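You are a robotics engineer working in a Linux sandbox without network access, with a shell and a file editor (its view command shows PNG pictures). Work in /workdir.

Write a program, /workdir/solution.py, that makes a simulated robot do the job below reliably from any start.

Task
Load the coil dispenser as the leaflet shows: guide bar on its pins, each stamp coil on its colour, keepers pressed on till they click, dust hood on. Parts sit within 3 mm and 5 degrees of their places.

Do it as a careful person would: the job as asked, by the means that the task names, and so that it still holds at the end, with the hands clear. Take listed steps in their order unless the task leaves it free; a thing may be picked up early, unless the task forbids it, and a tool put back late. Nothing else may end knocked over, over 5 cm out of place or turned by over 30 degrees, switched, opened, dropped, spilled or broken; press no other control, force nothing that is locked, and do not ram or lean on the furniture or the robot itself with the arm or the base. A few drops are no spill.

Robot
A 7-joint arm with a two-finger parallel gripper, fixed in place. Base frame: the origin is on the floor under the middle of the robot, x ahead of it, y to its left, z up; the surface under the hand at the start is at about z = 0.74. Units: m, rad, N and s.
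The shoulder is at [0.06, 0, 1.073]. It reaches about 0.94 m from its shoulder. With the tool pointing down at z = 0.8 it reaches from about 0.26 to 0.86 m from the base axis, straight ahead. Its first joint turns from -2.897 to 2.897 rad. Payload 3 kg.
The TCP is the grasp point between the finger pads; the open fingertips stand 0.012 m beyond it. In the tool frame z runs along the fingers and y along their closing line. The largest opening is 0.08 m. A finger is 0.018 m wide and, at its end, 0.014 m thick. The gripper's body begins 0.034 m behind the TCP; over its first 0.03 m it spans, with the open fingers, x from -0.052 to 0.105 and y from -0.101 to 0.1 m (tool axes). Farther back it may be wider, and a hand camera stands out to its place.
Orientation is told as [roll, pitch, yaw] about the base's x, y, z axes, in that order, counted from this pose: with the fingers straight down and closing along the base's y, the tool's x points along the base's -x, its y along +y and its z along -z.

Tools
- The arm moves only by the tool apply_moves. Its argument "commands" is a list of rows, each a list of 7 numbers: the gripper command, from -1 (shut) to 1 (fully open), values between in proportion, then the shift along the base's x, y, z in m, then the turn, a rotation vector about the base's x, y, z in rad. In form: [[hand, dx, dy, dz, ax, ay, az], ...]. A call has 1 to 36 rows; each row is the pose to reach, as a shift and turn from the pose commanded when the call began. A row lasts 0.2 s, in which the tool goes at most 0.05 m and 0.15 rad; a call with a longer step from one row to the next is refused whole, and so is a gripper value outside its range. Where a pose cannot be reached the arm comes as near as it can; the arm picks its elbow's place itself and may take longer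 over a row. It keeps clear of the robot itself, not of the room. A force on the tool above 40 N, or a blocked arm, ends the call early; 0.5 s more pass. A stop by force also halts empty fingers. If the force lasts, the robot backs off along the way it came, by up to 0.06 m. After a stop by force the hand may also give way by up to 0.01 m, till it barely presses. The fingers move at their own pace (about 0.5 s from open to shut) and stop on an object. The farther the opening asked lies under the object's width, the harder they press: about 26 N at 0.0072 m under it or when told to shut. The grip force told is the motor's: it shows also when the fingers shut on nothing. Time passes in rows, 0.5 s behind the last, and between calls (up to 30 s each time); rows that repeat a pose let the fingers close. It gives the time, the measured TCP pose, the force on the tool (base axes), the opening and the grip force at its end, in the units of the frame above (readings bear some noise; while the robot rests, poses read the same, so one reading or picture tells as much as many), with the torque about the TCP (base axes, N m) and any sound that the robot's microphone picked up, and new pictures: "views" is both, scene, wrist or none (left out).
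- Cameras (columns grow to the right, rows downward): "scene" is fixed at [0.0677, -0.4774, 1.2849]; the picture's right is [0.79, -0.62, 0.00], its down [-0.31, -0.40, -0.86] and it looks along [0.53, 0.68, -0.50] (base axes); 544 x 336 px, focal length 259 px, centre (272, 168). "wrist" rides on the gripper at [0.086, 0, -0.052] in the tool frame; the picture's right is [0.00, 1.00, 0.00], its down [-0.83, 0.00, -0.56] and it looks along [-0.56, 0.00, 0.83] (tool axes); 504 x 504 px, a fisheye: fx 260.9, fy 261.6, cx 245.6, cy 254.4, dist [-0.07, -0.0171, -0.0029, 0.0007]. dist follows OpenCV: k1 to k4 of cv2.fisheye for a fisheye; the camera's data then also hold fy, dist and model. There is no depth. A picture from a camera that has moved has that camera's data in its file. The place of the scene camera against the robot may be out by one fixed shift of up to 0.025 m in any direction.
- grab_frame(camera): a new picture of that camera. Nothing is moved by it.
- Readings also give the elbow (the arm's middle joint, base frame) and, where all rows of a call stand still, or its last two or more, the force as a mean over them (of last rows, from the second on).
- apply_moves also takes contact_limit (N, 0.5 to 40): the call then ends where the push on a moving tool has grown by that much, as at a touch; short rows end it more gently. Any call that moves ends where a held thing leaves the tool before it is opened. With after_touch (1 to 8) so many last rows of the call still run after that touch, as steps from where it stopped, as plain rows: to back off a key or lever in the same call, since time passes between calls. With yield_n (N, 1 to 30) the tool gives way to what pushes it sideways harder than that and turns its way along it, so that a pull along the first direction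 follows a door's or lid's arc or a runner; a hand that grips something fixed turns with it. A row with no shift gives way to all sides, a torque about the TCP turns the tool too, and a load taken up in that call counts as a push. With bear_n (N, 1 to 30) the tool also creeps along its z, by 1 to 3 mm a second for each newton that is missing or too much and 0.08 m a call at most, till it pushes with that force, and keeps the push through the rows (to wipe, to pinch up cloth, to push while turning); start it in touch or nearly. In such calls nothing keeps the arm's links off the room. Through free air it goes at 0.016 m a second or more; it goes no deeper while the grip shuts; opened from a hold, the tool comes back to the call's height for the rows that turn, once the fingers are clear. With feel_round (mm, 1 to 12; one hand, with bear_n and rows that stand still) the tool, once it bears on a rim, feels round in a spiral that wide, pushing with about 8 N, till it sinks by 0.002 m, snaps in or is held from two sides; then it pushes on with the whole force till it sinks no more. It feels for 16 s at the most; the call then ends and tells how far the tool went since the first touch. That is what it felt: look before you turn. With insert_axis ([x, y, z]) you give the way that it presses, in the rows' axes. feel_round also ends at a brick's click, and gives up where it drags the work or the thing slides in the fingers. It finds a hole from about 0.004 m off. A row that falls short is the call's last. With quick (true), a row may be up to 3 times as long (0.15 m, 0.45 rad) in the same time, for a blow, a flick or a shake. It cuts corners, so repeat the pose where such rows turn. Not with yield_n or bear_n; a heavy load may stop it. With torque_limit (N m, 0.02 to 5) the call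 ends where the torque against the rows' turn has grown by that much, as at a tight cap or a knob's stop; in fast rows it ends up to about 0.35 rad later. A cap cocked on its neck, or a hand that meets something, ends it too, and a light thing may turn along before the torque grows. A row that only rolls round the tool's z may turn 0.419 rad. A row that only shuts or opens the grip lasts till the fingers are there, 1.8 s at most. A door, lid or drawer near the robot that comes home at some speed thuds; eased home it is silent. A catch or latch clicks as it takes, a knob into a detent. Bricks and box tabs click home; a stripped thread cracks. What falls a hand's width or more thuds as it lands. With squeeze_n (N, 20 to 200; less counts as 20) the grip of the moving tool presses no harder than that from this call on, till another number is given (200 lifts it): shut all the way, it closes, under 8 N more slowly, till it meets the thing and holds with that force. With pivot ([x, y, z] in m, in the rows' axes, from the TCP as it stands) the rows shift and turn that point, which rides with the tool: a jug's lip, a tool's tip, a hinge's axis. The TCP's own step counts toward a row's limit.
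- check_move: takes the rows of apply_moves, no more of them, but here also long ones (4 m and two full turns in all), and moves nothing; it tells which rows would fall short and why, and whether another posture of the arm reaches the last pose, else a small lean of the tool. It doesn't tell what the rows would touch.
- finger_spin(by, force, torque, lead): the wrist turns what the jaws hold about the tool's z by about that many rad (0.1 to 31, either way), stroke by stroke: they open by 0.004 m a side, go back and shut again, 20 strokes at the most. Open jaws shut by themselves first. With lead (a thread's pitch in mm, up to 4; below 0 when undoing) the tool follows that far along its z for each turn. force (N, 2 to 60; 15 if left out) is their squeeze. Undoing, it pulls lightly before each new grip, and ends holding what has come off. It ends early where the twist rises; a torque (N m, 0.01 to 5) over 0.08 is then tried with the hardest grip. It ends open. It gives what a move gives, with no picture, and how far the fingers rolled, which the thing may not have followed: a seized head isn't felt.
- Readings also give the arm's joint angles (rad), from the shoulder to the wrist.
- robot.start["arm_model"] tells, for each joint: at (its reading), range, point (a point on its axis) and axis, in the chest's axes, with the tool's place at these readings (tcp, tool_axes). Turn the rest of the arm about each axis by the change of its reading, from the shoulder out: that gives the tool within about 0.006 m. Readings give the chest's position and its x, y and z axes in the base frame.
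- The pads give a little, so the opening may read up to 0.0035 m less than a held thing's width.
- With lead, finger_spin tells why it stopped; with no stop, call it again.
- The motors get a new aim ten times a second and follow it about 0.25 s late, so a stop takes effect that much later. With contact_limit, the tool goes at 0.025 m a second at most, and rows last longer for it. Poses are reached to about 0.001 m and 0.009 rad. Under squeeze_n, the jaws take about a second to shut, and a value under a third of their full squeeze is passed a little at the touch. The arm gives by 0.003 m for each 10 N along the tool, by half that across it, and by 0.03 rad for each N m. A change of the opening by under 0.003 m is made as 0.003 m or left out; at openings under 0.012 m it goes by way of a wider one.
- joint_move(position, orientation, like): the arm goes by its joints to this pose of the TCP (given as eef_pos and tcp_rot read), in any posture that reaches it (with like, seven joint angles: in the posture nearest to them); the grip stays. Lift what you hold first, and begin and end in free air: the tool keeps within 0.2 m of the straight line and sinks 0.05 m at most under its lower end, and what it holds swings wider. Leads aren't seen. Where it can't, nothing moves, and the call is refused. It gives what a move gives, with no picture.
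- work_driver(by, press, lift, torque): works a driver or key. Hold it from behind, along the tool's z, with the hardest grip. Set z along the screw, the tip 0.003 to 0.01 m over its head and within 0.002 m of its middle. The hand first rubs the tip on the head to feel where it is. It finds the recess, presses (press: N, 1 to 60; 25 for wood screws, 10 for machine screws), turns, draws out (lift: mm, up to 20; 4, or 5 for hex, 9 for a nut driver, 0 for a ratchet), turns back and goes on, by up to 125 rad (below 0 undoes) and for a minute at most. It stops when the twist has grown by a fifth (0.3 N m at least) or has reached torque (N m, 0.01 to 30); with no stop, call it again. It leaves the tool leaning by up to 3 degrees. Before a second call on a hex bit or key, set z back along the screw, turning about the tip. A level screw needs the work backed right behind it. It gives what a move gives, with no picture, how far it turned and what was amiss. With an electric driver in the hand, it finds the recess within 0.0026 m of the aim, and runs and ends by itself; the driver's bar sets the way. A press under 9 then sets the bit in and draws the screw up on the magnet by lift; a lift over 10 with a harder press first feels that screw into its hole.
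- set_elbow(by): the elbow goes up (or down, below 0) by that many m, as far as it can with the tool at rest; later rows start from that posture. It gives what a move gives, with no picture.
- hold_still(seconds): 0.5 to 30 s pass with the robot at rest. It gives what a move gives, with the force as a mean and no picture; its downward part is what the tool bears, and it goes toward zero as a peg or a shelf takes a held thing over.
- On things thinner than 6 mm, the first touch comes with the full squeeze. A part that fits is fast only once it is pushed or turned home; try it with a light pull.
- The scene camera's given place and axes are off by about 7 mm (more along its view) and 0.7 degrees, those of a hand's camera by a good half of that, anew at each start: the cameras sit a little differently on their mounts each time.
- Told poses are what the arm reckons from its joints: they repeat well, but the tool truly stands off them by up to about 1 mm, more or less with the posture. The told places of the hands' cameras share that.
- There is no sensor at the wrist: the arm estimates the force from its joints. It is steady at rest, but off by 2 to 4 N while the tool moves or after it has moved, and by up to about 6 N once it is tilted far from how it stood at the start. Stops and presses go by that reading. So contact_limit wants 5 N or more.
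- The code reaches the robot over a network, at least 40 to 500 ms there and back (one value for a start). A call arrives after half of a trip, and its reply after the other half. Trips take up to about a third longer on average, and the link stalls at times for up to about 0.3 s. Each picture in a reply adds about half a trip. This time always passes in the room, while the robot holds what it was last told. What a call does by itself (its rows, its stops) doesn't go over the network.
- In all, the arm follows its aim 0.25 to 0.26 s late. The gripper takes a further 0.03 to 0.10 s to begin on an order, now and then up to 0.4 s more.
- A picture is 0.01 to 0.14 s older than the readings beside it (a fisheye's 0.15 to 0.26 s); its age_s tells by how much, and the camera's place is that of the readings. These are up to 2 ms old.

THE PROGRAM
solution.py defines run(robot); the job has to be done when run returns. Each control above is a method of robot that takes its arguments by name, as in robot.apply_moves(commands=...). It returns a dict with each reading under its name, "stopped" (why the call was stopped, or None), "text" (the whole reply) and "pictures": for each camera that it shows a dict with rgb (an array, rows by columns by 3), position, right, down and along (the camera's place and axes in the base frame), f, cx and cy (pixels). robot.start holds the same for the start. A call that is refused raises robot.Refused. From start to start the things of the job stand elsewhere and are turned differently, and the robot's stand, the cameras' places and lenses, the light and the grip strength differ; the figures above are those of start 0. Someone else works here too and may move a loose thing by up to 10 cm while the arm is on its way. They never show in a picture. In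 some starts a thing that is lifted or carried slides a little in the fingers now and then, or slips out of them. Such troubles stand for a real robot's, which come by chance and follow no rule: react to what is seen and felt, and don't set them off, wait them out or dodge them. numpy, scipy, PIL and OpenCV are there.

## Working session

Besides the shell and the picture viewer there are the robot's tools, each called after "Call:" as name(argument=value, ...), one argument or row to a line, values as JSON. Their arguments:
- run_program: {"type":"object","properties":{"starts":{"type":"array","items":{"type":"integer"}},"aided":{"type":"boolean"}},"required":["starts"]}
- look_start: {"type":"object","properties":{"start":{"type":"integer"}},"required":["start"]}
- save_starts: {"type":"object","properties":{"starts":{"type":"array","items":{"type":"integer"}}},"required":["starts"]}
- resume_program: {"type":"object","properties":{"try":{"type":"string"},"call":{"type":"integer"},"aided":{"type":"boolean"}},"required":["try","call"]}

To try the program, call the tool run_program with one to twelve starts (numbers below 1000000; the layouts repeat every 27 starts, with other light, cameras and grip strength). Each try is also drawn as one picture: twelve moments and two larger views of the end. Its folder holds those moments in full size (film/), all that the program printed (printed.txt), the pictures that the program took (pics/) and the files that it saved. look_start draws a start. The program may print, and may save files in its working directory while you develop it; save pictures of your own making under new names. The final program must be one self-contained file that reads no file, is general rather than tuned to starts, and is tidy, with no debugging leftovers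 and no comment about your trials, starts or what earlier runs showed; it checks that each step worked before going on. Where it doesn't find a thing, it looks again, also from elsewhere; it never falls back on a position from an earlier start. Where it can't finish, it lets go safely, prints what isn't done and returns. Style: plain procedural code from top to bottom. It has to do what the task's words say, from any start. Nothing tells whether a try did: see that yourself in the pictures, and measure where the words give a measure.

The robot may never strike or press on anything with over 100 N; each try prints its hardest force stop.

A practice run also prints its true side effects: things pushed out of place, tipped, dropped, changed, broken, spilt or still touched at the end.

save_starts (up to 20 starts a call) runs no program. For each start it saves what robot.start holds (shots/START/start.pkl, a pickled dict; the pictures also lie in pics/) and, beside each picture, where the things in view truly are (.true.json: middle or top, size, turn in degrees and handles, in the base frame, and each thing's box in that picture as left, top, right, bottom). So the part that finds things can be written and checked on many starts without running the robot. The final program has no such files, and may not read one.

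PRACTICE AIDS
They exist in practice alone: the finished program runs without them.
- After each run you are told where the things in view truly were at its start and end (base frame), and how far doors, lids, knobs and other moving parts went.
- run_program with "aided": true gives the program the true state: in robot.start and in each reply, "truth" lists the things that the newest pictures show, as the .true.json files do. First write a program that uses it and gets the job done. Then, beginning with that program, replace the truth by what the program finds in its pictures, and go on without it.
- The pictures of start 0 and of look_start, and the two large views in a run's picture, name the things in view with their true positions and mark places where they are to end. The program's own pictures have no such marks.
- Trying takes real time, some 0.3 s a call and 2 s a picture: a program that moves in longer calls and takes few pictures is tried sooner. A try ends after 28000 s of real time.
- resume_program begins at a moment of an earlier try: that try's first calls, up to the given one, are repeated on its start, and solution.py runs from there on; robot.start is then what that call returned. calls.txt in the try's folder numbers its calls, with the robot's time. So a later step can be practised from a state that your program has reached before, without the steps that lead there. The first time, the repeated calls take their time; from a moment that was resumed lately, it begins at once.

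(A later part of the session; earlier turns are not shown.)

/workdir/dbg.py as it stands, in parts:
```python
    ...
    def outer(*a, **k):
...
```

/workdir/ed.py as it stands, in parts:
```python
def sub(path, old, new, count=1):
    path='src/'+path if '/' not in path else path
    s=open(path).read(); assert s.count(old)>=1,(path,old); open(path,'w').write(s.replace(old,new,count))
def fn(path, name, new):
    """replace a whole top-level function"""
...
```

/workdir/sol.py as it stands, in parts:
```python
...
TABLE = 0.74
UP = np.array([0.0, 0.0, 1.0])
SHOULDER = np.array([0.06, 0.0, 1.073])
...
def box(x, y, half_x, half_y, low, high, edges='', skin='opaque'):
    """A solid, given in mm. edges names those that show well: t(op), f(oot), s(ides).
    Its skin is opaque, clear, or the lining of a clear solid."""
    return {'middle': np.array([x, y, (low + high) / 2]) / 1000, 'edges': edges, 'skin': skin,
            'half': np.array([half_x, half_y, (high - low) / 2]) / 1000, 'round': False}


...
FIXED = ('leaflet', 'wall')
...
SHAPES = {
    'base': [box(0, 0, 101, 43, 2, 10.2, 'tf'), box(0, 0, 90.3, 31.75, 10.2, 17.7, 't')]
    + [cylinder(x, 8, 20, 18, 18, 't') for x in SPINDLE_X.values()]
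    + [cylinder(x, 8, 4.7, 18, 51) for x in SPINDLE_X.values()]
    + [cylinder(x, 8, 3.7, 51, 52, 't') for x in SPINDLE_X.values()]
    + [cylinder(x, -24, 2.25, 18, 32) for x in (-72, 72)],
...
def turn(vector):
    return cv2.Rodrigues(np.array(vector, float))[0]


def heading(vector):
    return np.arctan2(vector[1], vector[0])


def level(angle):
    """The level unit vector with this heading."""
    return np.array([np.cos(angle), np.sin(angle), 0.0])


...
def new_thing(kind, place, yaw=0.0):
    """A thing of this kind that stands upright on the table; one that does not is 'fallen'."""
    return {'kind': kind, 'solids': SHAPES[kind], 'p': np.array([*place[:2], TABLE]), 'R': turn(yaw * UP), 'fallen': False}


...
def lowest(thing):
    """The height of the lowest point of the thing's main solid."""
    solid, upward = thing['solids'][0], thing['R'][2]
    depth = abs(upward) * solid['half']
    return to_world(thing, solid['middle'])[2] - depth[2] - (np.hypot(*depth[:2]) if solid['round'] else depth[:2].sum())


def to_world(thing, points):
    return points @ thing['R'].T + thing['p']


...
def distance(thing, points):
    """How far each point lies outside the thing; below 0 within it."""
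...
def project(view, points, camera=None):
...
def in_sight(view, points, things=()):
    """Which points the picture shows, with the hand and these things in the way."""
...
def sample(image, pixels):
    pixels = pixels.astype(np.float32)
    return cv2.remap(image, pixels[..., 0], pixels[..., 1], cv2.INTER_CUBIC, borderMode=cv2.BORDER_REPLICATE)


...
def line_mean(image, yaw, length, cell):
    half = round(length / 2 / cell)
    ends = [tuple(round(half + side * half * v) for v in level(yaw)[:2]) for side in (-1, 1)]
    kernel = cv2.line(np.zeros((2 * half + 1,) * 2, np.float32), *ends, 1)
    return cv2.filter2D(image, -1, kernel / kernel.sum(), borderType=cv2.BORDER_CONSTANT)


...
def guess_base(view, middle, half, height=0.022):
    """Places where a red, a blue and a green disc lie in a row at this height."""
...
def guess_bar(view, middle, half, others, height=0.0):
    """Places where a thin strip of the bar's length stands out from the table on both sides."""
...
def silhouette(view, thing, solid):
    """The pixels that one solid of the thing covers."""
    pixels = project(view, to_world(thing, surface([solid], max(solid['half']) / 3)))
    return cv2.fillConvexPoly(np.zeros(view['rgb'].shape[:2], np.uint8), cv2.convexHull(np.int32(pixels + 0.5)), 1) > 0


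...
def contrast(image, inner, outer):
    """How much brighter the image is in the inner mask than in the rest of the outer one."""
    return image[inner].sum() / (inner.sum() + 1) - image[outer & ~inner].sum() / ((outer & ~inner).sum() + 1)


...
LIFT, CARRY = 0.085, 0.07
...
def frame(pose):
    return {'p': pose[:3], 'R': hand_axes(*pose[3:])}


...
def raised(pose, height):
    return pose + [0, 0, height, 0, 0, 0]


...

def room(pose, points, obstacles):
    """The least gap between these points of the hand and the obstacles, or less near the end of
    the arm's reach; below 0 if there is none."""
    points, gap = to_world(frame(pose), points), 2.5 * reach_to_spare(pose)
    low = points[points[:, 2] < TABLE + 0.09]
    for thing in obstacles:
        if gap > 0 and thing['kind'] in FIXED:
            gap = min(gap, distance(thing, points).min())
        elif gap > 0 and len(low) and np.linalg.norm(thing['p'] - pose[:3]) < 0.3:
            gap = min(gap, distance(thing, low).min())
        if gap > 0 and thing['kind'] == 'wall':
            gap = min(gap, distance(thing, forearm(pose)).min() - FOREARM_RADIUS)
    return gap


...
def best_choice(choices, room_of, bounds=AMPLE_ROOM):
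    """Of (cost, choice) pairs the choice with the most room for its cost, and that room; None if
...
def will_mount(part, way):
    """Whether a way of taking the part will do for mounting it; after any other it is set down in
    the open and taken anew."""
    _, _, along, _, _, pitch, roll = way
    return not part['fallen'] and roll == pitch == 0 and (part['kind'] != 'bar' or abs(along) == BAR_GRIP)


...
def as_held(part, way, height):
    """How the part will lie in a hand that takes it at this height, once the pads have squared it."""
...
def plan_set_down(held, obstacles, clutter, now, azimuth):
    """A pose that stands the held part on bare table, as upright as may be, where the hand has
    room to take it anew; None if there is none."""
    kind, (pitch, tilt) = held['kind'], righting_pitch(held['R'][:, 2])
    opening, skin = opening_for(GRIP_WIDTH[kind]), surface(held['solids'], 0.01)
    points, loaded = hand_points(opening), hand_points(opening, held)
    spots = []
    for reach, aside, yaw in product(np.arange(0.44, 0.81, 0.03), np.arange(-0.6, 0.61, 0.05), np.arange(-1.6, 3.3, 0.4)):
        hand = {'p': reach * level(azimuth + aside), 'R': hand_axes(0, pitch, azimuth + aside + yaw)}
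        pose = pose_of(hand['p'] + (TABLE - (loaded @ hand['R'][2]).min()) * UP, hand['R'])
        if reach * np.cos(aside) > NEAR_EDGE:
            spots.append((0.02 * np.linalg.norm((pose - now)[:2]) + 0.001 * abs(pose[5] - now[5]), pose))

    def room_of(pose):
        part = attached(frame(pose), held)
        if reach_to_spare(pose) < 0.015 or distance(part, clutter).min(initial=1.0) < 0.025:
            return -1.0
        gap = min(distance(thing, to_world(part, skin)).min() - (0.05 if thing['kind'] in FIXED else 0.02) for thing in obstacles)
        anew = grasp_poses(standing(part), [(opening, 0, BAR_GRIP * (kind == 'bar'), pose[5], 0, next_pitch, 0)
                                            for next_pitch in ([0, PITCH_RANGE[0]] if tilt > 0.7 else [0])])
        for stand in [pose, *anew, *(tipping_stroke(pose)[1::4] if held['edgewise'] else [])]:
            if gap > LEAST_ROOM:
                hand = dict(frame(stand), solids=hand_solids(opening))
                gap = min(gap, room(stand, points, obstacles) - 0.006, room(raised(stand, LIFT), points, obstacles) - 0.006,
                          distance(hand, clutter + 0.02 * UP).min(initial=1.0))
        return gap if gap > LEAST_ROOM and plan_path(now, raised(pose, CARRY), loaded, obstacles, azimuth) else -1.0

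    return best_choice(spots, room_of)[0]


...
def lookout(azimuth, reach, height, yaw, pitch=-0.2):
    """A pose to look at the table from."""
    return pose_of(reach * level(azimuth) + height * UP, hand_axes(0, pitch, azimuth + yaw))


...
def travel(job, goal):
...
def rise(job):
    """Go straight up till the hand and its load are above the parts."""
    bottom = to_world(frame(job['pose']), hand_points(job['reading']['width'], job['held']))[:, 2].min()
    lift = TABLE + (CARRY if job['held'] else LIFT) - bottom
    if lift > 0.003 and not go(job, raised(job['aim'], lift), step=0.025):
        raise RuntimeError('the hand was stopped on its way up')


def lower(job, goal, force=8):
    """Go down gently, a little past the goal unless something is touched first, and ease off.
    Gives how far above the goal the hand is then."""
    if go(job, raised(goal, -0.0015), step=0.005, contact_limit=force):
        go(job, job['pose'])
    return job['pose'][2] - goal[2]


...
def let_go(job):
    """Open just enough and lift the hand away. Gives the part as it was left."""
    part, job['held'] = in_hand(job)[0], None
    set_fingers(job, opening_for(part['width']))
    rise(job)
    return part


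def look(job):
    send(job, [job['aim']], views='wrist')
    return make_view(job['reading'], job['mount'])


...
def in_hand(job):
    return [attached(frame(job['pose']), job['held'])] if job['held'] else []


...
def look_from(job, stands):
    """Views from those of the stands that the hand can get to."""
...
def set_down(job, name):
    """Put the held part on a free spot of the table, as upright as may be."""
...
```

```bash
cd /workdir && cat src/e_move.py src/f_job.py
```

```text
# ---------------------------------------------------------------- moving
# job holds what is known: the last reading and pose, the things by name, the part in the hand.
# A step that goes wrong raises RuntimeError.

def note(job, reading):
    axes = Rotation.from_euler('xyz', reading['tcp_rot']).as_matrix() @ FINGERS_DOWN
    job.update(reading=reading, pose=pose_of(np.array(reading['eef_pos']), axes))
    job['clicked'] = job['clicked'] or 'snap' in str(reading.get('heard'))


def send(job, poses, **options):
    """Run the poses as one call. Gives whether it ran to its end. Rows count from the pose last
    aimed at, which is taken from the readings anew when a call ends somewhere else."""
    aim = frame(job['aim'])
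    rows = [[job['opening'] / 0.04 - 1, *(pose[:3] - aim['p']), *Rotation.from_matrix(frame(pose)['R'] @ aim['R'].T).as_rotvec()]
            for pose in poses]
    note(job, job['robot'].apply_moves(commands=np.array(rows).tolist(), **options))
    arrived = not job['reading']['stopped'] and misfit(job['pose'], poses[-1]) < 0.002
    job['aim'] = poses[-1] + 0.2 * (job['pose'] - poses[-1]) if arrived else job['pose']
    if job['held'] and job['reading']['width'] < job['held']['width'] / 2:
        job['held'] = None
        raise RuntimeError('it slipped out of the fingers')
    return not job['reading']['stopped']


def go(job, goal, step=0.04, **options):
    """Move straight to the goal. Gives whether nothing stopped the hand."""
    poses = between(job['aim'], goal, step, 0.13)
    for _ in range(len(poses) // 20 + 1):
        if not send(job, poses[:20], **options):
            return False
        if len(poses) <= 20:
            break
        poses = between(job['aim'], goal, step, 0.13)
    return True


def travel(job, goal):
    points = hand_points(max(job['opening'], job['reading']['width']), job['held'])
    path = plan_path(job['pose'], goal, points, things_but(job), job['azimuth'])
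    if path is None:
        raise RuntimeError('there is no free way for the hand')
    for pose in path:
        if misfit(job['aim'], pose) > 0.0003 and not go(job, pose):
            raise RuntimeError('the hand was stopped on its way')


def untwist_arm(job):
    """Bring the elbow back over the arm if it has wandered, a little to the side away from the wall."""
    if abs(job['reading']['joint angles'][2] - 0.2) > 0.35:
        travel(job, lookout(job['azimuth'], 0.52, 0.97, 0, 0))
        job['aim'] = job['pose']
        note(job, job['robot'].joint_move(position=job['reading']['eef_pos'], orientation=job['reading']['tcp_rot'],
                                          like=[job['azimuth'] - 0.2, 0, 0.2, 2.35, 0, 0.8, 0]))


def rise(job):
    """Go straight up till the hand and its load are above the parts."""
    bottom = to_world(frame(job['pose']), hand_points(job['reading']['width'], job['held']))[:, 2].min()
    lift = TABLE + (CARRY if job['held'] else LIFT) - bottom
    if lift > 0.003 and not go(job, raised(job['aim'], lift), step=0.025):
        raise RuntimeError('the hand was stopped on its way up')


def lower(job, goal, force=8):
    """Go down gently, a little past the goal unless something is touched first, and ease off.
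    Gives how far above the goal the hand is then."""
    if go(job, raised(goal, -0.0015), step=0.005, contact_limit=force):
        go(job, job['pose'])
    return job['pose'][2] - goal[2]


def bear_down(job, force, **options):
    """Push down with this force, then ease off."""
    send(job, [job['aim']] * 8, bear_n=force, **options)
    job['aim'] = raised(job['pose'], -0.0003 * abs(job['reading']['contact_force'][2]))
    go(job, job['pose'])


def set_fingers(job, opening):
    job['opening'] = opening
    send(job, [job['aim']])


def let_go(job):
    """Open just enough and lift the hand away. Gives the part as it was left."""
    part, job['held'] = in_hand(job)[0], None
    set_fingers(job, opening_for(part['width']))
    rise(job)
    return part


def look(job):
    send(job, [job['aim']], views='wrist')
    return make_view(job['reading'], job['mount'])


def things_but(job, name=None):
    return [thing for other, thing in job['things'].items() if other != name]


def in_hand(job):
    return [attached(frame(job['pose']), job['held'])] if job['held'] else []


# ---------------------------------------------------------------- getting to know the table

PARTS = ['bar', 'red coil', 'blue coil', 'green coil', 'red keeper', 'blue keeper', 'green keeper', 'hood']
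SURVEY = [(0, 0.6, 0.96, -0.9, -0.15), (0, 0.6, 0.96, 0, -0.15), (0, 0.6, 0.96, 0.9, -0.15),
          (0, 0.48, 1.0, 0.7, -0.3), (0, 0.48, 1.0, -0.7, -0.3)]


def find_base(job):
    """Find the base in the first pictures, or else by turning the hand where it stands."""
    start = job['pose']
    views = [make_view(job['reading'], job['mount'], name) for name in ('wrist', 'scene')]
    for yaw in (0, 0.7, 1.4, -0.7, -1.4, None):
        for view in views:
            base = find('base', [view], [], (0.45, 0), 0.7)
            if base and base['match'] > 0.68:
                job['things']['base'], job['azimuth'] = base, heading(base['p'])
                return
        if yaw is None:
            raise RuntimeError('the base is not to be seen')
        go(job, np.r_[lookout(heading(start), 0.36, start[2], 0)[:3], job['pose'][3:]])
        go(job, lookout(heading(start), 0.36, start[2], yaw, -0.3))
        views = [look(job)]


def calibrate(job):
    """Look at the base from several sides to learn how the camera sits on the hand."""
    go(job, np.r_[lookout(job['azimuth'], 0.42, job['pose'][2], 0)[:3], job['pose'][3:]])
    go(job, lookout(job['azimuth'], 0.48, 1.0, 0))
    untwist_arm(job)
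    base, views = job['things']['base'], []
    for back, height, yaw in 4 * [(0.08, 0.9, 0), (0, 0.88, -1.3), (0.05, 0.85, -1.3), (0, 0.85, 0), (0, 0.85, 1.3), (0.07, 0.88, 1.3)]:
        if not go(job, lookout(heading(base['p']), min(np.hypot(*base['p'][:2]), 0.76) - back, height, yaw, 0)):
            raise RuntimeError('the hand was stopped on its way')
        views = views[-5:] + [look(job)]
        before, base = base, max(guess_base(views[-1], base['p'], 0.2), key=lambda guess: guess['score'], default=base)
        if np.linalg.norm(base['p'] - before['p']) > 0.025:
            views = views[-1:]
        if len(views) == 6:
            for _ in range(2):
                base = fit(base, views, mount=job['mount'])
            if base['match'] > 0.68:
                job['things']['base'], job['azimuth'] = base, heading(base['p'])
                return views
    raise RuntimeError('the base does not look as the leaflet shows it')


def look_from(job, stands):
    """Views from those of the stands that the hand can get to."""
    views = []
    for aside, *stand in stands:
        pose = lookout(job['azimuth'] + aside, *stand)
        if room(pose, hand_points(0.08, job['held']), things_but(job)) > AMPLE_ROOM:
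            travel(job, pose)
            views.append(look(job))
    return views


def search(job, name, views, middle, half):
    """Note the named thing's place if the views show it. Gives whether they do."""
    found = find(name, views, things_but(job, name) + in_hand(job), middle, half, job['mounted'])
    if found:
        job['things'][name] = standing(found)
    return bool(found)


def survey(job):
    """Find the leaflet, the wall, the parts and the bare table."""
    above = calibrate(job)
    views, things, middle = look_from(job, SURVEY), job['things'], 0.62 * level(job['azimuth'])
    leaflet = find_leaflet(views, job['azimuth'])
    if leaflet is None:
        views += look_from(job, [(0, 0.55, 1.05, yaw, -0.4) for yaw in (-0.5, 0, 0.5)])
        leaflet = find_leaflet(views[-3:], job['azimuth'])
    if leaflet is None:
        raise RuntimeError('the leaflet is not to be seen')
    things['leaflet'] = leaflet
    wall = find_wall(views, heading(leaflet['R'][:, 0]))
    if wall:
        things['wall'] = wall
    for name in sorted(PARTS, key=lambda name: ['coil', 'hood', 'keeper', 'bar'].index(kind_of(name))):
        if not search(job, name, views, middle, 0.5):
            search(job, name, above, things['base']['p'], 0.3)
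    clutter = find_clutter(views, middle)
    job['clutter'] = clutter[np.min([distance(thing, clutter) for thing in things.values()], axis=0) > 0.02]
    for name in PARTS:
        if name not in things:
            locate(job, name)


def locate(job, name):
    """Look for a thing from one place after another, beginning where the hand is. A find that the
    fingers have already missed twice counts only if there is no other."""
    aside, reach, doubtful = heading(job['pose']) - job['azimuth'], np.clip(np.hypot(*job['pose'][:2]), 0.42, 0.74), None
    for aside, reach in [(aside, reach), (0, 0.72), (0.3, 0.68), (0, 0.52), (-0.3, 0.68), (0.45, 0.5), (-0.45, 0.5), (0, 0.4)]:
        views = look_from(job, [(aside, reach, 0.9, yaw) for yaw in (-1.5, -0.4, 0.7, 1.8)])
        middle, found = reach * level(job['azimuth'] + aside), None
        if len(views) > 1 and name != 'base':
            track(job, 'base', views[-2])
        if views and not (job['handled'] and kind_of(name) in ('coil', 'keeper')):
            found = find(name, views, things_but(job, name) + in_hand(job), middle, 0.35, job['mounted'])
            found = found and standing(found)
        if len(views) > 1 and name != 'base' and not found:
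            found = find_fallen(name, views, things_but(job, name), middle)
        if found and sum(distance(found, pose[:3])[0] < 0.02 for pose in job['failed']) < 2:
            break
        found = doubtful = doubtful or found
    if found is None:
        raise RuntimeError(f'the {name} is not to be seen')
    job['things'][name] = found


def track(job, name, view):
    """Bring a thing's place up to date. Gives whether the view shows it."""
    thing = job['things'][name]
    seen = fit(thing, [view], things_but(job, name) + in_hand(job))
    if is_sound(seen):
        job['things'][name] = standing(seen)
    return is_sound(seen) or search(job, name, [view], thing['p'], 0.18)


# ---------------------------------------------------------------- handling the parts

# How far a part may have slid in the fingers, along and about its own axes.
IN_HAND = {'bar': np.array([0.003, 0.0004, 0.002, 0.02, 0.03, 0.008]),
           'coil': np.array([0.002, 0.0004, 0.002, 0.005, 0.04, 0.001]),
           'keeper': np.array([0.002, 0.0004, 0.001, 0.005, 0.03, 0.001]),
           'hood': np.array([0.002, 0.002, 0.002, 0.03, 0.03, 0.03])}
ON_SEAT = np.array([0.002, 0.002, 0.001, 0.005, 0.005, 0.02])


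def plan_approach(job, name):
    """A grasp of the part, or a drag if that leads to a much better grasp; None if there is neither."""
    part, others = job['things'][name], things_but(job, name)
    grasp = plan_grasp(part, others, job['pose'], job['failed'])
    if lowest(part) > TABLE + 0.003 or grasp and grasp['gap'] > FAIR_ROOM:
        return grasp
    stroke = plan_drag(part, others, job['clutter'], job['pose'], job['azimuth'])
    return stroke if stroke and (grasp is None or stroke['gap'] > grasp['gap'] + 0.003) else grasp


def hover(job, name):
    """Bring the open hand over the part, and see that it and its neighbours still lie as thought.
    Gives the grasp."""
    things, steady = job['things'], False
    for _ in range(6):
        if name not in things:
            locate(job, name)
        grasp = plan_approach(job, name)
        fallen = things[name]['fallen'] and things.pop(name)
        if grasp is None:
            job['failed'] = []
            raise RuntimeError('the hand has no room to take it')
        job['opening'] = grasp['opening']
        travel(job, raised(grasp['pose'], LIFT))
        if steady or fallen:
            return grasp
        view, before = look(job), dict(things)
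        if not track(job, name, view):
            del things[name]
            continue
        for other, thing in before.items():
            near = distance(thing, grasp['pose'][:3])[0] < 0.16 and in_sight(view, thing['p'][None])[0]
            if near and other != name and thing['kind'] not in FIXED:
                track(job, other, view)
        steady = all(np.linalg.norm(things[other]['p'] - thing['p']) < 0.008 for other, thing in before.items())
    raise RuntimeError('it is not where it seemed to be')


def drag(job, name, stroke):
    """Press the shut fingers on the part and slide it into the open."""
    if abs(lower(job, raised(stroke['pose'], -0.003), 6) - 0.003) > 0.004:
        raise RuntimeError('the fingers did not come to rest on it')
    go(job, raised(job['aim'], -0.002))
    go(job, job['aim'] + np.r_[stroke['shift'], 0, 0, 0], step=0.005, contact_limit=15)
    if not stroke['left']['fallen']:
        job['things'][name] = stroke['left']


def pick_up(job, name):
    """Take the part and lift it. Gives whether the grasp will do for mounting it."""
    grasp = hover(job, name)
    if 'shift' in grasp:
        drag(job, name, grasp)
        return False
    go(job, grasp['pose'], step=0.005, contact_limit=9)
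    if job['pose'][2] - grasp['pose'][2] > 0.003:
        job['failed'].append(grasp['pose'])
        raise RuntimeError('the hand met something on its way down')
    set_fingers(job, 0)
    if abs(job['reading']['width'] + 0.001 - grasp['held']['width']) > 0.003:
        job['failed'].append(grasp['pose'])
        set_fingers(job, grasp['opening'])
        raise RuntimeError('the fingers did not close on it properly')
    edgewise = name == 'bar' and job['reading']['width'] < 0.0101
    job['held'], job['handled'] = dict(grasp['held'], edgewise=edgewise), True
    job['things'].pop(name, None)
    rise(job)
    return grasp['final'] and not edgewise


def track_held(job, view):
    """Bring the held part's place in the hand up to date; it may have slid down."""
    part, found = in_hand(job)[0], []
    kind = part['kind']
    for slide in (0, 0.004, 0.008, 0.012):
        if not best_of(found, LEAST_MATCH[kind] + 0.17):
            found.append(fit(dict(part, p=part['p'] - slide * UP), [view], spread=IN_HAND[kind]))
    seen = best_of(found, LEAST_MATCH[kind])
    job['held'] = relative(frame(job['pose']), seen or dict(part, p=part['p'] - 0.008 * UP))
    if seen is None:
        raise RuntimeError('it has shifted in the fingers')


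def set_down(job, name):
    """Put the held part on a free spot of the table, as upright as may be."""
    pose = plan_set_down(job['held'], things_but(job), job['clutter'], job['pose'], job['azimuth'])
    if pose is None:
        raise RuntimeError('there is no free spot to set it down')
    travel(job, raised(pose, CARRY))
    lower(job, raised(pose, -0.008 * job['held']['fallen']))
    if job['held']['edgewise']:
        job['held'] = None
        set_fingers(job, TIPPING_OPENING)
        for stand in tipping_stroke(job['pose']):
            go(job, stand, step=0.003)
        rise(job)
    elif job['held']['fallen']:
        let_go(job)
    else:
        job['things'][name] = standing(let_go(job))


def line_up(job, name):
    """Bring the held part over its seat, by eye. Gives the pose that seats it."""
    seat = None
    for _ in range(6):
        before, seat = seat, plan_seat(name, job['held'], job['things']['base'], things_but(job, 'base'), job['pose'])
        if seat is None:
            raise RuntimeError('the hand has no room at the base')
        travel(job, raised(seat, CARRY - SEAT_HEIGHT[kind_of(name)]))
        if before is not None and misfit(seat, before) < 0.002:
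            return seat
        view = look(job)
        track_held(job, view)
        if not track(job, 'base', view):
            locate(job, 'base')
    raise RuntimeError('it could not be lined up with its seat')


def press_home(job):
    """Press the held keeper on, harder by steps, till it clicks."""
    for force in (16, 23, 30):
        if not job['clicked']:
            bear_down(job, force)
    if not job['clicked']:
        raise RuntimeError('it did not click')


def mount(job, name):
    """Put the held part on its seat, let go and see that it sits there."""
    for _ in range(3):
        seat = line_up(job, name)
        job['clicked'] = False
        if lower(job, seat) > 0.004:
            bear_down(job, 10, feel_round=4)
        if job['pose'][2] - seat[2] < 0.004:
            break
        rise(job)
    else:
        raise RuntimeError('it does not go down onto its seat')
    if kind_of(name) == 'keeper':
        press_home(job)
    let_go(job)
    if not job['clicked'] and not is_seated(job, name):
        raise RuntimeError('it does not sit in its place')
    place = seat_of(name)
    job['mounted'].append(dict(place['solids'][0], middle=place['solids'][0]['middle'] + place['p'], edges='t'))
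    job['things']['base']['solids'] = SHAPES['base'] + job['mounted']


def is_seated(job, name):
    """Look whether the part sits in its place: from where the hand is, and if need be from elsewhere."""
    for yaw in (None, 0.8, -0.8):
        base = job['things']['base']
        views = [look(job)] if yaw is None else look_from(job, [(heading(base['p']) - job['azimuth'], np.hypot(*base['p'][:2]) - 0.03, 0.89, yaw, 0)])
        if views and track(job, 'base', views[0]):
            place = attached(job['things']['base'], seat_of(name))
            seen = fit(place, views, [job['things']['base']], ON_SEAT)
            if seen['match'] > 0.4 and np.linalg.norm(seen['p'] - place['p']) < 0.003:
                return True
    return False


def load(job, name):
    """Fetch the part and mount it, beginning anew after a setback."""
    job['failed'], job['handled'] = [], False
    for _ in range(14):
        try:
            rise(job)
            if job['held']:
                set_down(job, name)
            untwist_arm(job)
            if pick_up(job, name):
                mount(job, name)
                return
        except RuntimeError as setback:
            print(f'{name}: {setback}')
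            job['held'] = job['held'] and dict(job['held'], fallen=True)
    raise RuntimeError(f'the {name} could not be mounted')


def withdraw(job, name):
    """Put down what the hand still holds, and take the hand away."""
    for _ in range(2):
        try:
            rise(job)
            if job['held']:
                set_down(job, name)
            travel(job, lookout(job['azimuth'], 0.5, 1.0, 0))
            return
        except RuntimeError:
            if job['held']:
                lower(job, raised(job['aim'], TABLE - lowest(in_hand(job)[0])))
                let_go(job)


def run(robot):
    job = {'robot': robot, 'opening': 0.08, 'held': None, 'clicked': False, 'handled': False,
           'mount': np.zeros(6), 'things': {}, 'mounted': [], 'failed': []}
    note(job, robot.start)
    job['aim'], job['azimuth'] = job['pose'], heading(job['pose'])
    undone = list(PARTS)
    try:
        find_base(job)
        survey(job)
        while undone:
            load(job, undone[0])
            undone.pop(0)
    except (RuntimeError, robot.Refused) as trouble:
        print(f'Stopped: {trouble}.')
    print('Not mounted: ' + ', '.join(undone) if undone else 'The dispenser is loaded.')
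    withdraw(job, undone[0] if undone else None)
```

```bash
cd /workdir && cat ed.py && awk 'length>125 {print FILENAME": "FNR": "length}' src/*.py && cat dbg.py | head -60
```

```text
def sub(path, old, new, count=1):
    path='src/'+path if '/' not in path else path
    s=open(path).read(); assert s.count(old)>=1,(path,old); open(path,'w').write(s.replace(old,new,count))
def fn(path, name, new):
    """replace a whole top-level function"""
    import re
    path='src/'+path if '/' not in path else path
    s=open(path).read(); m=re.search(r'^def %s\(.*?(?=^\S|\Z)'%name,s[0:],re.S|re.M)
    i=s.index('def %s('%name) if s.startswith('def %s('%name) else s.index('\ndef %s('%name)+1
    m=re.search(r'\n\n\n(?=\S)|\n*\Z',s[i:]); j=i+m.start()
    open(path,'w').write(s[:i]+new.strip('\n')+s[j:] if new else s[:i]+s[j:].lstrip('\n'))
src/c_detect.py: 133: 129
src/c_detect.py: 173: 128
src/c_detect.py: 191: 126
src/c_detect.py: 280: 135
src/c_detect.py: 283: 130
src/c_detect.py: 285: 137
src/c_detect.py: 311: 130
src/c_detect.py: 333: 132
src/d_plan.py: 130: 133
src/d_plan.py: 174: 131
src/d_plan.py: 345: 130
src/e_move.py: 15: 129
src/f_job.py: 31: 136
src/f_job.py: 94: 127
src/f_job.py: 285: 150


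# ================================================================ development logging
import pickle as _pickle, time as _time, traceback as _tb
_L = {'f': None, 'depth': 0, 'pics': [], 'n': 0, 'job': None, 'fits': []}
np.set_printoptions(precision=1, suppress=True, linewidth=200)
def _log(text):
    if _L['f'] is None: _L['f'] = open('log.txt', 'w')
    _L['f'].write('  ' * _L['depth'] + text + '\n'); _L['f'].flush()
def _ps(p): return '[%.1f %.1f %.1f | %.1f %.1f %.1f]' % (*(1000 * p[:3]), *np.degrees(p[3:]))
def _ts(t): return '%s (%.1f %.1f %.1f) yaw %.1f m%.2f n%d s%.2f' % (t['kind'], *(1000 * t['p']), np.degrees(heading(t['R'][:, 0])), t.get('match', 0), t.get('points', 0), t.get('score', 0))
_note = note
def note(job, reading):
    _note(job, reading); _L['job'] = job
    if reading.get('pictures'):
        _L['pics'].append({**{k: v for k, v in reading.items() if k != 'pictures'}, 'call': _L['n'], 'mount': job['mount'].copy(), 'held': job['held'],
                           'things': {k: dict(v) for k, v in job['things'].items()},
                           'pictures': {k: {a: b for a, b in v.items() if a != 'rgb'} for k, v in reading['pictures'].items()}})
def _arm(job):
    AM = _L['am']; q = job['reading']['joint angles']
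    P = np.array(AM['point']); A = np.array(AM['axis'])
    for j in range(7):
        R = turn(A[j] * (q[j] - AM['at'][j])); P[j+1:] = (P[j+1:] - P[j]) @ R.T + P[j]; A[j+1:] = A[j+1:] @ R.T
    o = ' q3 %.2f q5 %.2f' % (q[2], q[4])
    if 'wall' in job['things']:
        C = P[5] + [0, 0, 1.0728] + np.outer([0.08, 0.065, 0.055, 0.045, 0.02, 0], A[5]) - np.outer(0.05 * np.arange(6), A[4])
        g = distance(job['things']['wall'], C).min() - 0.055
        if g < 0.06: o += ' SILL %.0f (model %.0f)' % (1000 * g, 1000 * (distance(job['things']['wall'], forearm(job['pose'])).min() - 0.055))
    return o
_send = send
def send(job, poses, **options):
    _L['n'] += 1
    try: return _send(job, poses, **options)
    finally:
        r = job['reading']
        _log('#%d t%.0f %d rows %s -> %s err %.1f F%s w%.1f %s %s %s%s' % (_L['n'], r.get('clock', 0), len(poses), options or '', _ps(job['pose']), 1000 * misfit(job['pose'], poses[-1]),
             np.array(r['contact_force']), 1000 * r['width'], (r['stopped'] or '')[:70], r.get('heard') or '', 'SHORT ' * ('out of reach' in r['text']), (' pic%d' % (len(_L['pics']) - 1) if 'views' in options else '') + _arm(job) + (' ' + r['text'][-200:].replace('\n', ' ') if 'feel_round' in options else '')))
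_fit = fit
def fit(thing, views, others=(), spread=ON_TABLE, mount=None):
    out = _fit(thing, views, others, spread, mount)
    if not _L.get('quiet'):
        d = relative(thing, out)
        _log('fit %s d%s r%s %s' % (_ts(out), 1000 * d['p'], np.degrees(Rotation.from_matrix(d['R']).as_rotvec()), '' if mount is None else 1000 * mount))
    return out
def _wrap(name, quiet=False, show=None):
    inner = globals()[name]
    def outer(*a, **k):
        t0 = _time.process_time(); label = name + ' ' + ' '.join(x for x in a if isinstance(x, str))
        if not quiet: _log(label)
        was = _L.get('quiet'); _L['quiet'] = was or quiet; _L['depth'] += 1
        try: out = inner(*a, **k)
        except Exception as e:
            _log('!! %r' % e); raise
        finally: _L['depth'] -= 1; _L['quiet'] = was
        if show: _log('%s: %s (%.1fs)' % (label, 'None' if out is None else show(out, *a), _time.process_time() - t0))
        return out
    globals()[name] = outer
for _n in ('find_base', 'calibrate', 'survey', 'locate', 'pick_up', 'set_down', 'line_up', 'press_home', 'mount', 'is_seated', 'load', 'track_held', 'untwist_arm'):
    if _n in globals(): _wrap(_n)
_wrap('find', True, lambda o, *a: _ts(o))
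```

```bash
cd /workdir && cp -r src src_v3 && awk 'length>120 {print FILENAME": "FNR": "$0}' src/*.py | cut -c1-175
```

```text
src/a_geometry.py: 80:     return {'kind': kind, 'solids': SHAPES[kind], 'p': np.array([*place[:2], TABLE]), 'R': turn(yaw * UP), 'fallen': False}
src/a_geometry.py: 92:     return to_world(thing, solid['middle'])[2] - depth[2] - (np.hypot(*depth[:2]) if solid['round'] else depth[:2].sum())
src/c_detect.py: 5:            'cream': (1.3, 0.35, -0.65), 'black': (-0.2, -0.2, -0.2), 'paper': (2.0, 0.3, -1.7), 'plaster': (1.0, 0.4, -0.4)}
src/c_detect.py: 7: HUES = {'cream': (0.07, 0.02, -0.09), 'red': (0.41, -0.17, -0.24), 'blue': (-0.17, 0.0, 0.17), 'green': (-0.07, 0.14, -0.07)}
src/c_detect.py: 82:         guesses.append(dict(new_thing('base', places[at] - 0.008 * level(yaw + np.pi / 2), yaw), score=scores.max(0)[at]))
src/c_detect.py: 133:     scores = np.array([line_mean(slopes @ np.float32(level(yaw)[:2]) / size, yaw + np.pi / 2, length, cell) for yaw in headings])
src/c_detect.py: 173:     return {'p': thing['p'], 'R': thing['R'], 'solids': [dict(solid, half=solid['half'] + margin) for solid in thing['solids']]}
src/c_detect.py: 191:                 guesses += [dict(base, solids=[*base['solids'], *mounted]) for base in guess_base(view, middle, half, height)]
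src/c_detect.py: 252:         worth = np.mean([sample(worth, project(view, places)) for view, worth in zip(views, worths)], axis=0).clip(0) ** 1.5
src/c_detect.py: 280:     tilts = [0 * UP] + [tilt * level(2 * np.pi * k / count) for tilt, count in ((0.5, 6), (1.0, 10), (1.57, 13)) for k in range(count)]
src/c_detect.py: 283:             part = dict(new_thing(kind, place), solids=[solid], p=place - turn(tilt) @ solid['middle'], R=turn(tilt), fallen=True)
src/c_detect.py: 285:             colour = sorted(contrast(worth, silhouette(view, part, solid), silhouette(view, part, halo)) * in_sight(view, place[None])[0]
src/c_detect.py: 311:             flat = [dict(bar, solids=[box(0, 0, 82, 5.4, 0, 10.8, 'tf')]) for bar in guess_bar(view, middle, 0.24, fixed, height)]
src/c_detect.py: 333:     rings = np.array([[share * level(angle) for angle in np.arange(0, 6.28, 0.1)] for share in (0.18, *np.arange(0.4, 0.86, 0.05))])
src/d_plan.py: 83:     return SHOULDER + wrist + np.outer([0.08, 0.065, 0.055, 0.045, 0.02, 0], hinge) - np.outer(0.05 * np.arange(6), along)
src/d_plan.py: 130:     return np.min([distance(thing, corners).reshape(len(poses), -1).min(1) for thing in obstacles if thing['kind'] in FIXED], axis=0)
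src/d_plan.py: 174:         ways = product((0, 0.006, -0.006) if part['fallen'] else [0], yaws, np.radians([0, 10, -10, 20, -20, 28, -28, 35, 42, 48]))
src/d_plan.py: 244:             gap = min(gap, room(pose, points[points[:, 2] < -0.03], beneath), room(raised(pose, LIFT), points, obstacles))
src/d_plan.py: 252:     return {'pose': poses[index], 'opening': ways[index][0], 'gap': gap, 'held': as_held(part, ways[index], poses[index, 2]),
src/d_plan.py: 269:             gap = min(gap, room(pose, points[points[:, 2] < -0.03], [table]), room(raised(pose, LIFT), points, obstacles))
src/d_plan.py: 293:         stand, gap = best_choice(stands, lambda stand: min(room(stand[0] + step, stand[2], obstacles) for step in stroke))
src/d_plan.py: 335:     for reach, aside, yaw in product(np.arange(0.44, 0.81, 0.03), np.arange(-0.6, 0.61, 0.05), np.arange(-1.6, 3.3, 0.4)):
src/d_plan.py: 345:         gap = min(distance(thing, to_world(part, skin)).min() - (0.05 if thing['kind'] in FIXED else 0.02) for thing in obstacles)
src/d_plan.py: 351:                 gap = min(gap, room(stand, points, obstacles) - 0.006, room(raised(stand, LIFT), points, obstacles) - 0.006,
src/e_move.py: 15:     rows = [[job['opening'] / 0.04 - 1, *(pose[:3] - aim['p']), *Rotation.from_matrix(frame(pose)['R'] @ aim['R'].T).as_rotvec()]
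src/f_job.py: 31:     for back, height, yaw in 4 * [(0.08, 0.9, 0), (0, 0.88, -1.3), (0.05, 0.85, -1.3), (0, 0.85, 0), (0, 0.85, 1.3), (0.07, 0.88, 1.3)]:
src/f_job.py: 93:     aside, reach, doubtful = heading(job['pose']) - job['azimuth'], np.clip(np.hypot(*job['pose'][:2]), 0.42, 0.74), None
src/f_job.py: 94:     for aside, reach in [(aside, reach), (0, 0.72), (0.3, 0.68), (0, 0.52), (-0.3, 0.68), (0.45, 0.5), (-0.45, 0.5), (0, 0.4)]:
src/f_job.py: 285:         views = [look(job)] if yaw is None else look_from(job, [(heading(base['p']) - job['azimuth'], np.hypot(*base['p'][:2]) - 0.03, 0.89, yaw, 0)])
```

```bash
cd /workdir && cat > t_e.py <<'EOF'
from ed import *
A,C,D,E,F='a_geometry.py','c_detect.py','d_plan.py','e_move.py','f_job.py'
sub(A,"""    return {'kind': kind, 'solids': SHAPES[kind], 'p': np.array([*place[:2], TABLE]), 'R': turn(yaw * UP), 'fallen': False}""",
"""    return {'kind': kind, 'solids': SHAPES[kind], 'fallen': False,
            'p': np.array([*place[:2], TABLE]), 'R': turn(yaw * UP)}""")
sub(A,"""    return to_world(thing, solid['middle'])[2] - depth[2] - (np.hypot(*depth[:2]) if solid['round'] else depth[:2].sum())""",
"""    overhang = np.hypot(*depth[:2]) if solid['round'] else depth[:2].sum()
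    return to_world(thing, solid['middle'])[2] - depth[2] - overhang""")
sub(C,"""           'cream': (1.3, 0.35, -0.65), 'black': (-0.2, -0.2, -0.2), 'paper': (2.0, 0.3, -1.7), 'plaster': (1.0, 0.4, -0.4)}""",
"""           'cream': (1.3, 0.35, -0.65), 'black': (-0.2, -0.2, -0.2),
           'paper': (2.0, 0.3, -1.7), 'plaster': (1.0, 0.4, -0.4)}""")
sub(C,"""HUES = {'cream': (0.07, 0.02, -0.09), 'red': (0.41, -0.17, -0.24), 'blue': (-0.17, 0.0, 0.17), 'green': (-0.07, 0.14, -0.07)}""",
"""HUES = {'cream': (0.07, 0.02, -0.09), 'red': (0.41, -0.17, -0.24),
        'blue': (-0.17, 0.0, 0.17), 'green': (-0.07, 0.14, -0.07)}""")
sub(C,"""        guesses.append(dict(new_thing('base', places[at] - 0.008 * level(yaw + np.pi / 2), yaw), score=scores.max(0)[at]))""",
"""        base = new_thing('base', places[at] - 0.008 * level(yaw + np.pi / 2), yaw)
        guesses.append(dict(base, score=scores.max(0)[at]))""")
sub(C,"""    scores = np.array([line_mean(slopes @ np.float32(level(yaw)[:2]) / size, yaw + np.pi / 2, length, cell) for yaw in headings])""",
"""    scores = np.array([line_mean(slopes @ np.float32(level(yaw)[:2]) / size, yaw + np.pi / 2, length, cell)
                       for yaw in headings])""")
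sub(C,"""    return {'p': thing['p'], 'R': thing['R'], 'solids': [dict(solid, half=solid['half'] + margin) for solid in thing['solids']]}""",
"""    return dict(thing, solids=[dict(solid, half=solid['half'] + margin) for solid in thing['solids']])""")
sub(C,"""                guesses += [dict(base, solids=[*base['solids'], *mounted]) for base in guess_base(view, middle, half, height)]""",
"""                guesses += [dict(base, solids=[*base['solids'], *mounted])
                            for base in guess_base(view, middle, half, height)]""")
sub(C,"""        worth = np.mean([sample(worth, project(view, places)) for view, worth in zip(views, worths)], axis=0).clip(0) ** 1.5""",
"""        seen = [sample(worth, project(view, places)) for view, worth in zip(views, worths)]
        worth = np.mean(seen, axis=0).clip(0) ** 1.5""")
sub(C,"""    tilts = [0 * UP] + [tilt * level(2 * np.pi * k / count) for tilt, count in ((0.5, 6), (1.0, 10), (1.57, 13)) for k in range(count)]""",
"""    tilts = [turn(tilt * level(2 * np.pi * k / count))
             for tilt, count in ((0, 1), (0.5, 6), (1.0, 10), (1.57, 13)) for k in range(count)]""")
sub(C,"""            part = dict(new_thing(kind, place), solids=[solid], p=place - turn(tilt) @ solid['middle'], R=turn(tilt), fallen=True)""",
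"""            part = dict(new_thing(kind, place), solids=[solid], p=place - tilt @ solid['middle'], R=tilt, fallen=True)""")
sub(C,"""            colour = sorted(contrast(worth, silhouette(view, part, solid), silhouette(view, part, halo)) * in_sight(view, place[None])[0]
                            for view, worth in zip(views, worths))[-2]""",
"""            colour = sorted(contrast(worth, silhouette(view, part, solid), silhouette(view, part, halo))
                            * in_sight(view, place[None])[0] for view, worth in zip(views, worths))[-2]""")
sub(C,"""            flat = [dict(bar, solids=[box(0, 0, 82, 5.4, 0, 10.8, 'tf')]) for bar in guess_bar(view, middle, 0.24, fixed, height)]""",
"""            flat = [dict(bar, solids=[box(0, 0, 82, 5.4, 0, 10.8, 'tf')])
                    for bar in guess_bar(view, middle, 0.24, fixed, height)]""")
sub(C,"""    rings = np.array([[share * level(angle) for angle in np.arange(0, 6.28, 0.1)] for share in (0.18, *np.arange(0.4, 0.86, 0.05))])""",
"""    circle = np.array([level(angle) for angle in np.arange(0, 6.28, 0.1)])
    rings = np.array([share * circle for share in (0.18, *np.arange(0.4, 0.86, 0.05))])""")
sub(D,"""    return SHOULDER + wrist + np.outer([0.08, 0.065, 0.055, 0.045, 0.02, 0], hinge) - np.outer(0.05 * np.arange(6), along)""",
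"""    bulge = np.outer([0.08, 0.065, 0.055, 0.045, 0.02, 0], hinge)
    return SHOULDER + wrist + bulge - np.outer(0.05 * np.arange(6), along)""")
sub(D,"""    return np.min([distance(thing, corners).reshape(len(poses), -1).min(1) for thing in obstacles if thing['kind'] in FIXED], axis=0)""",
"""    gaps = [distance(thing, corners).reshape(len(poses), -1) for thing in obstacles if thing['kind'] in FIXED]
    return np.min(gaps, axis=(0, 2))""")
sub(D,"""        ways = product((0, 0.006, -0.006) if part['fallen'] else [0], yaws, np.radians([0, 10, -10, 20, -20, 28, -28, 35, 42, 48]))""",
"""        places = (0, 0.006, -0.006) if part['fallen'] else [0]
        ways = product(places, yaws, np.radians([0, 10, -10, 20, -20, 28, -28, 35, 42, 48]))""")
sub(D,"""            gap = min(gap, room(pose, points[points[:, 2] < -0.03], beneath), room(raised(pose, LIFT), points, obstacles))""",
"""            gap = min(gap, room(pose, body_of(points), beneath), room(raised(pose, LIFT), points, obstacles))""")
sub(D,"""            gap = min(gap, room(pose, points[points[:, 2] < -0.03], [table]), room(raised(pose, LIFT), points, obstacles))""",
"""            gap = min(gap, room(pose, body_of(points), [table]), room(raised(pose, LIFT), points, obstacles))""")
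sub(D,"""def room(pose, points, obstacles):""","""def body_of(points):
    \"\"\"Those points of the hand that lie behind its fingers.\"\"\"
    return points[points[:, 2] < -0.03]


def room(pose, points, obstacles):""")
sub(D,"""    return {'pose': poses[index], 'opening': ways[index][0], 'gap': gap, 'held': as_held(part, ways[index], poses[index, 2]),
            'final': will_mount(part, ways[index])}""",
"""    return {'pose': poses[index], 'opening': ways[index][0], 'gap': gap, 'final': will_mount(part, ways[index]),
            'held': as_held(part, ways[index], poses[index, 2])}""")
sub(D,"""        stand, gap = best_choice(stands, lambda stand: min(room(stand[0] + step, stand[2], obstacles) for step in stroke))""",
"""        stand, gap = best_choice(stands, lambda one: min(room(one[0] + step, one[2], obstacles) for step in stroke))""")
sub(D,"""    spots = []
    for reach, aside, yaw in product(np.arange(0.44, 0.81, 0.03), np.arange(-0.6, 0.61, 0.05), np.arange(-1.6, 3.3, 0.4)):""",
"""    spots, reaches = [], np.arange(0.44, 0.81, 0.03)
    for reach, aside, yaw in product(reaches, np.arange(-0.6, 0.61, 0.05), np.arange(-1.6, 3.3, 0.4)):""")
sub(D,"""        gap = min(distance(thing, to_world(part, skin)).min() - (0.05 if thing['kind'] in FIXED else 0.02) for thing in obstacles)""",
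"""        gap = min(distance(thing, to_world(part, skin)).min() - (0.05 if thing['kind'] in FIXED else 0.02)
                  for thing in obstacles)""")
sub(D,"""                gap = min(gap, room(stand, points, obstacles) - 0.006, room(raised(stand, LIFT), points, obstacles) - 0.006,
                          distance(hand, clutter + 0.02 * UP).min(initial=1.0))""",
"""                free = min(room(stand, points, obstacles), room(raised(stand, LIFT), points, obstacles))
                gap = min(gap, free - 0.006, distance(hand, clutter + 0.02 * UP).min(initial=1.0))""")
sub(E,"""    aim = frame(job['aim'])
    rows = [[job['opening'] / 0.04 - 1, *(pose[:3] - aim['p']), *Rotation.from_matrix(frame(pose)['R'] @ aim['R'].T).as_rotvec()]
            for pose in poses]""",
"""    aim, grip = frame(job['aim']), job['opening'] / 0.04 - 1
    rows = [[grip, *(pose[:3] - aim['p']), *Rotation.from_matrix(frame(pose)['R'] @ aim['R'].T).as_rotvec()]
            for pose in poses]""")
sub(F,"""    for back, height, yaw in 4 * [(0.08, 0.9, 0), (0, 0.88, -1.3), (0.05, 0.85, -1.3), (0, 0.85, 0), (0, 0.85, 1.3), (0.07, 0.88, 1.3)]:""",
"""    for back, height, yaw in 4 * AROUND_BASE:""")
sub(F,"""SURVEY = [(0, 0.6, 0.96, -0.9, -0.15),""","""# Where to look from: (back from the base, height, yaw) and (aside, reach, height, yaw, pitch).
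AROUND_BASE = [(0.08, 0.9, 0), (0, 0.88, -1.3), (0.05, 0.85, -1.3), (0, 0.85, 0), (0, 0.85, 1.3), (0.07, 0.88, 1.3)]
SURVEY = [(0, 0.6, 0.96, -0.9, -0.15),""")
sub(F,"""          (0, 0.48, 1.0, 0.7, -0.3), (0, 0.48, 1.0, -0.7, -0.3)]
""","""          (0, 0.48, 1.0, 0.7, -0.3), (0, 0.48, 1.0, -0.7, -0.3)]
# Where to search for a missing thing: (aside, reach).
SEARCH = [(0, 0.72), (0.3, 0.68), (0, 0.52), (-0.3, 0.68), (0.45, 0.5), (-0.45, 0.5), (0, 0.4)]
""")
sub(F,"""    aside, reach, doubtful = heading(job['pose']) - job['azimuth'], np.clip(np.hypot(*job['pose'][:2]), 0.42, 0.74), None
    for aside, reach in [(aside, reach), (0, 0.72), (0.3, 0.68), (0, 0.52), (-0.3, 0.68), (0.45, 0.5), (-0.45, 0.5), (0, 0.4)]:""",
"""    here, doubtful = (heading(job['pose']) - job['azimuth'], np.clip(np.hypot(*job['pose'][:2]), 0.42, 0.74)), None
    for aside, reach in [here, *SEARCH]:""")
sub(F,"""        base = job['things']['base']
        views = [look(job)] if yaw is None else look_from(job, [(heading(base['p']) - job['azimuth'], np.hypot(*base['p'][:2]) - 0.03, 0.89, yaw, 0)])""",
"""        middle = job['things']['base']['p']
        stand = (heading(middle) - job['azimuth'], np.hypot(*middle[:2]) - 0.03, 0.89, yaw, 0)
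        views = [look(job)] if yaw is None else look_from(job, [stand])""")
sub(F,"""    \"\"\"Press the shut fingers on the part and slide it into the open.\"\"\"""","""    \"\"\"Press a fingertip on the part and slide it into the open.\"\"\"""")
sub(F,"""        except RuntimeError as setback:""","""        except (RuntimeError, job['robot'].Refused) as setback:""")
fn(F,'withdraw','''
def withdraw(job, name):
    """Put down what the hand still holds, on a free spot or else where it is, and take the hand away."""
    for last_resort in (False, True):
        try:
            if job['held'] and last_resort:
                lower(job, raised(job['aim'], TABLE - lowest(in_hand(job)[0])))
                let_go(job)
            rise(job)
            if job['held']:
                set_down(job, name)
            travel(job, lookout(job['azimuth'], 0.5, 1.0, 0))
            return
        except (RuntimeError, job['robot'].Refused) as trouble:
            print(f'On withdrawing: {trouble}')
''')
EOF
python t_e.py && ./build.sh dbg && awk 'length>120 {print FILENAME": "FNR": "$0}' src/*.py; python -m pyflakes sol.py 2>/dev/null; python - <<'EOF'
import re,ast
s=open('/workdir/sol.py').read(); t=ast.parse(s)
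for n in t.body:
    names=[n.name] if isinstance(n,ast.FunctionDef) else [x.id for tg in getattr(n,'targets',[]) for x in ast.walk(tg) if isinstance(x,ast.Name)]
    for k in names:
        if len(re.findall(r'\b%s\b'%k,s))<2: print('unused',k)
EOF
```

```text
unused run
```

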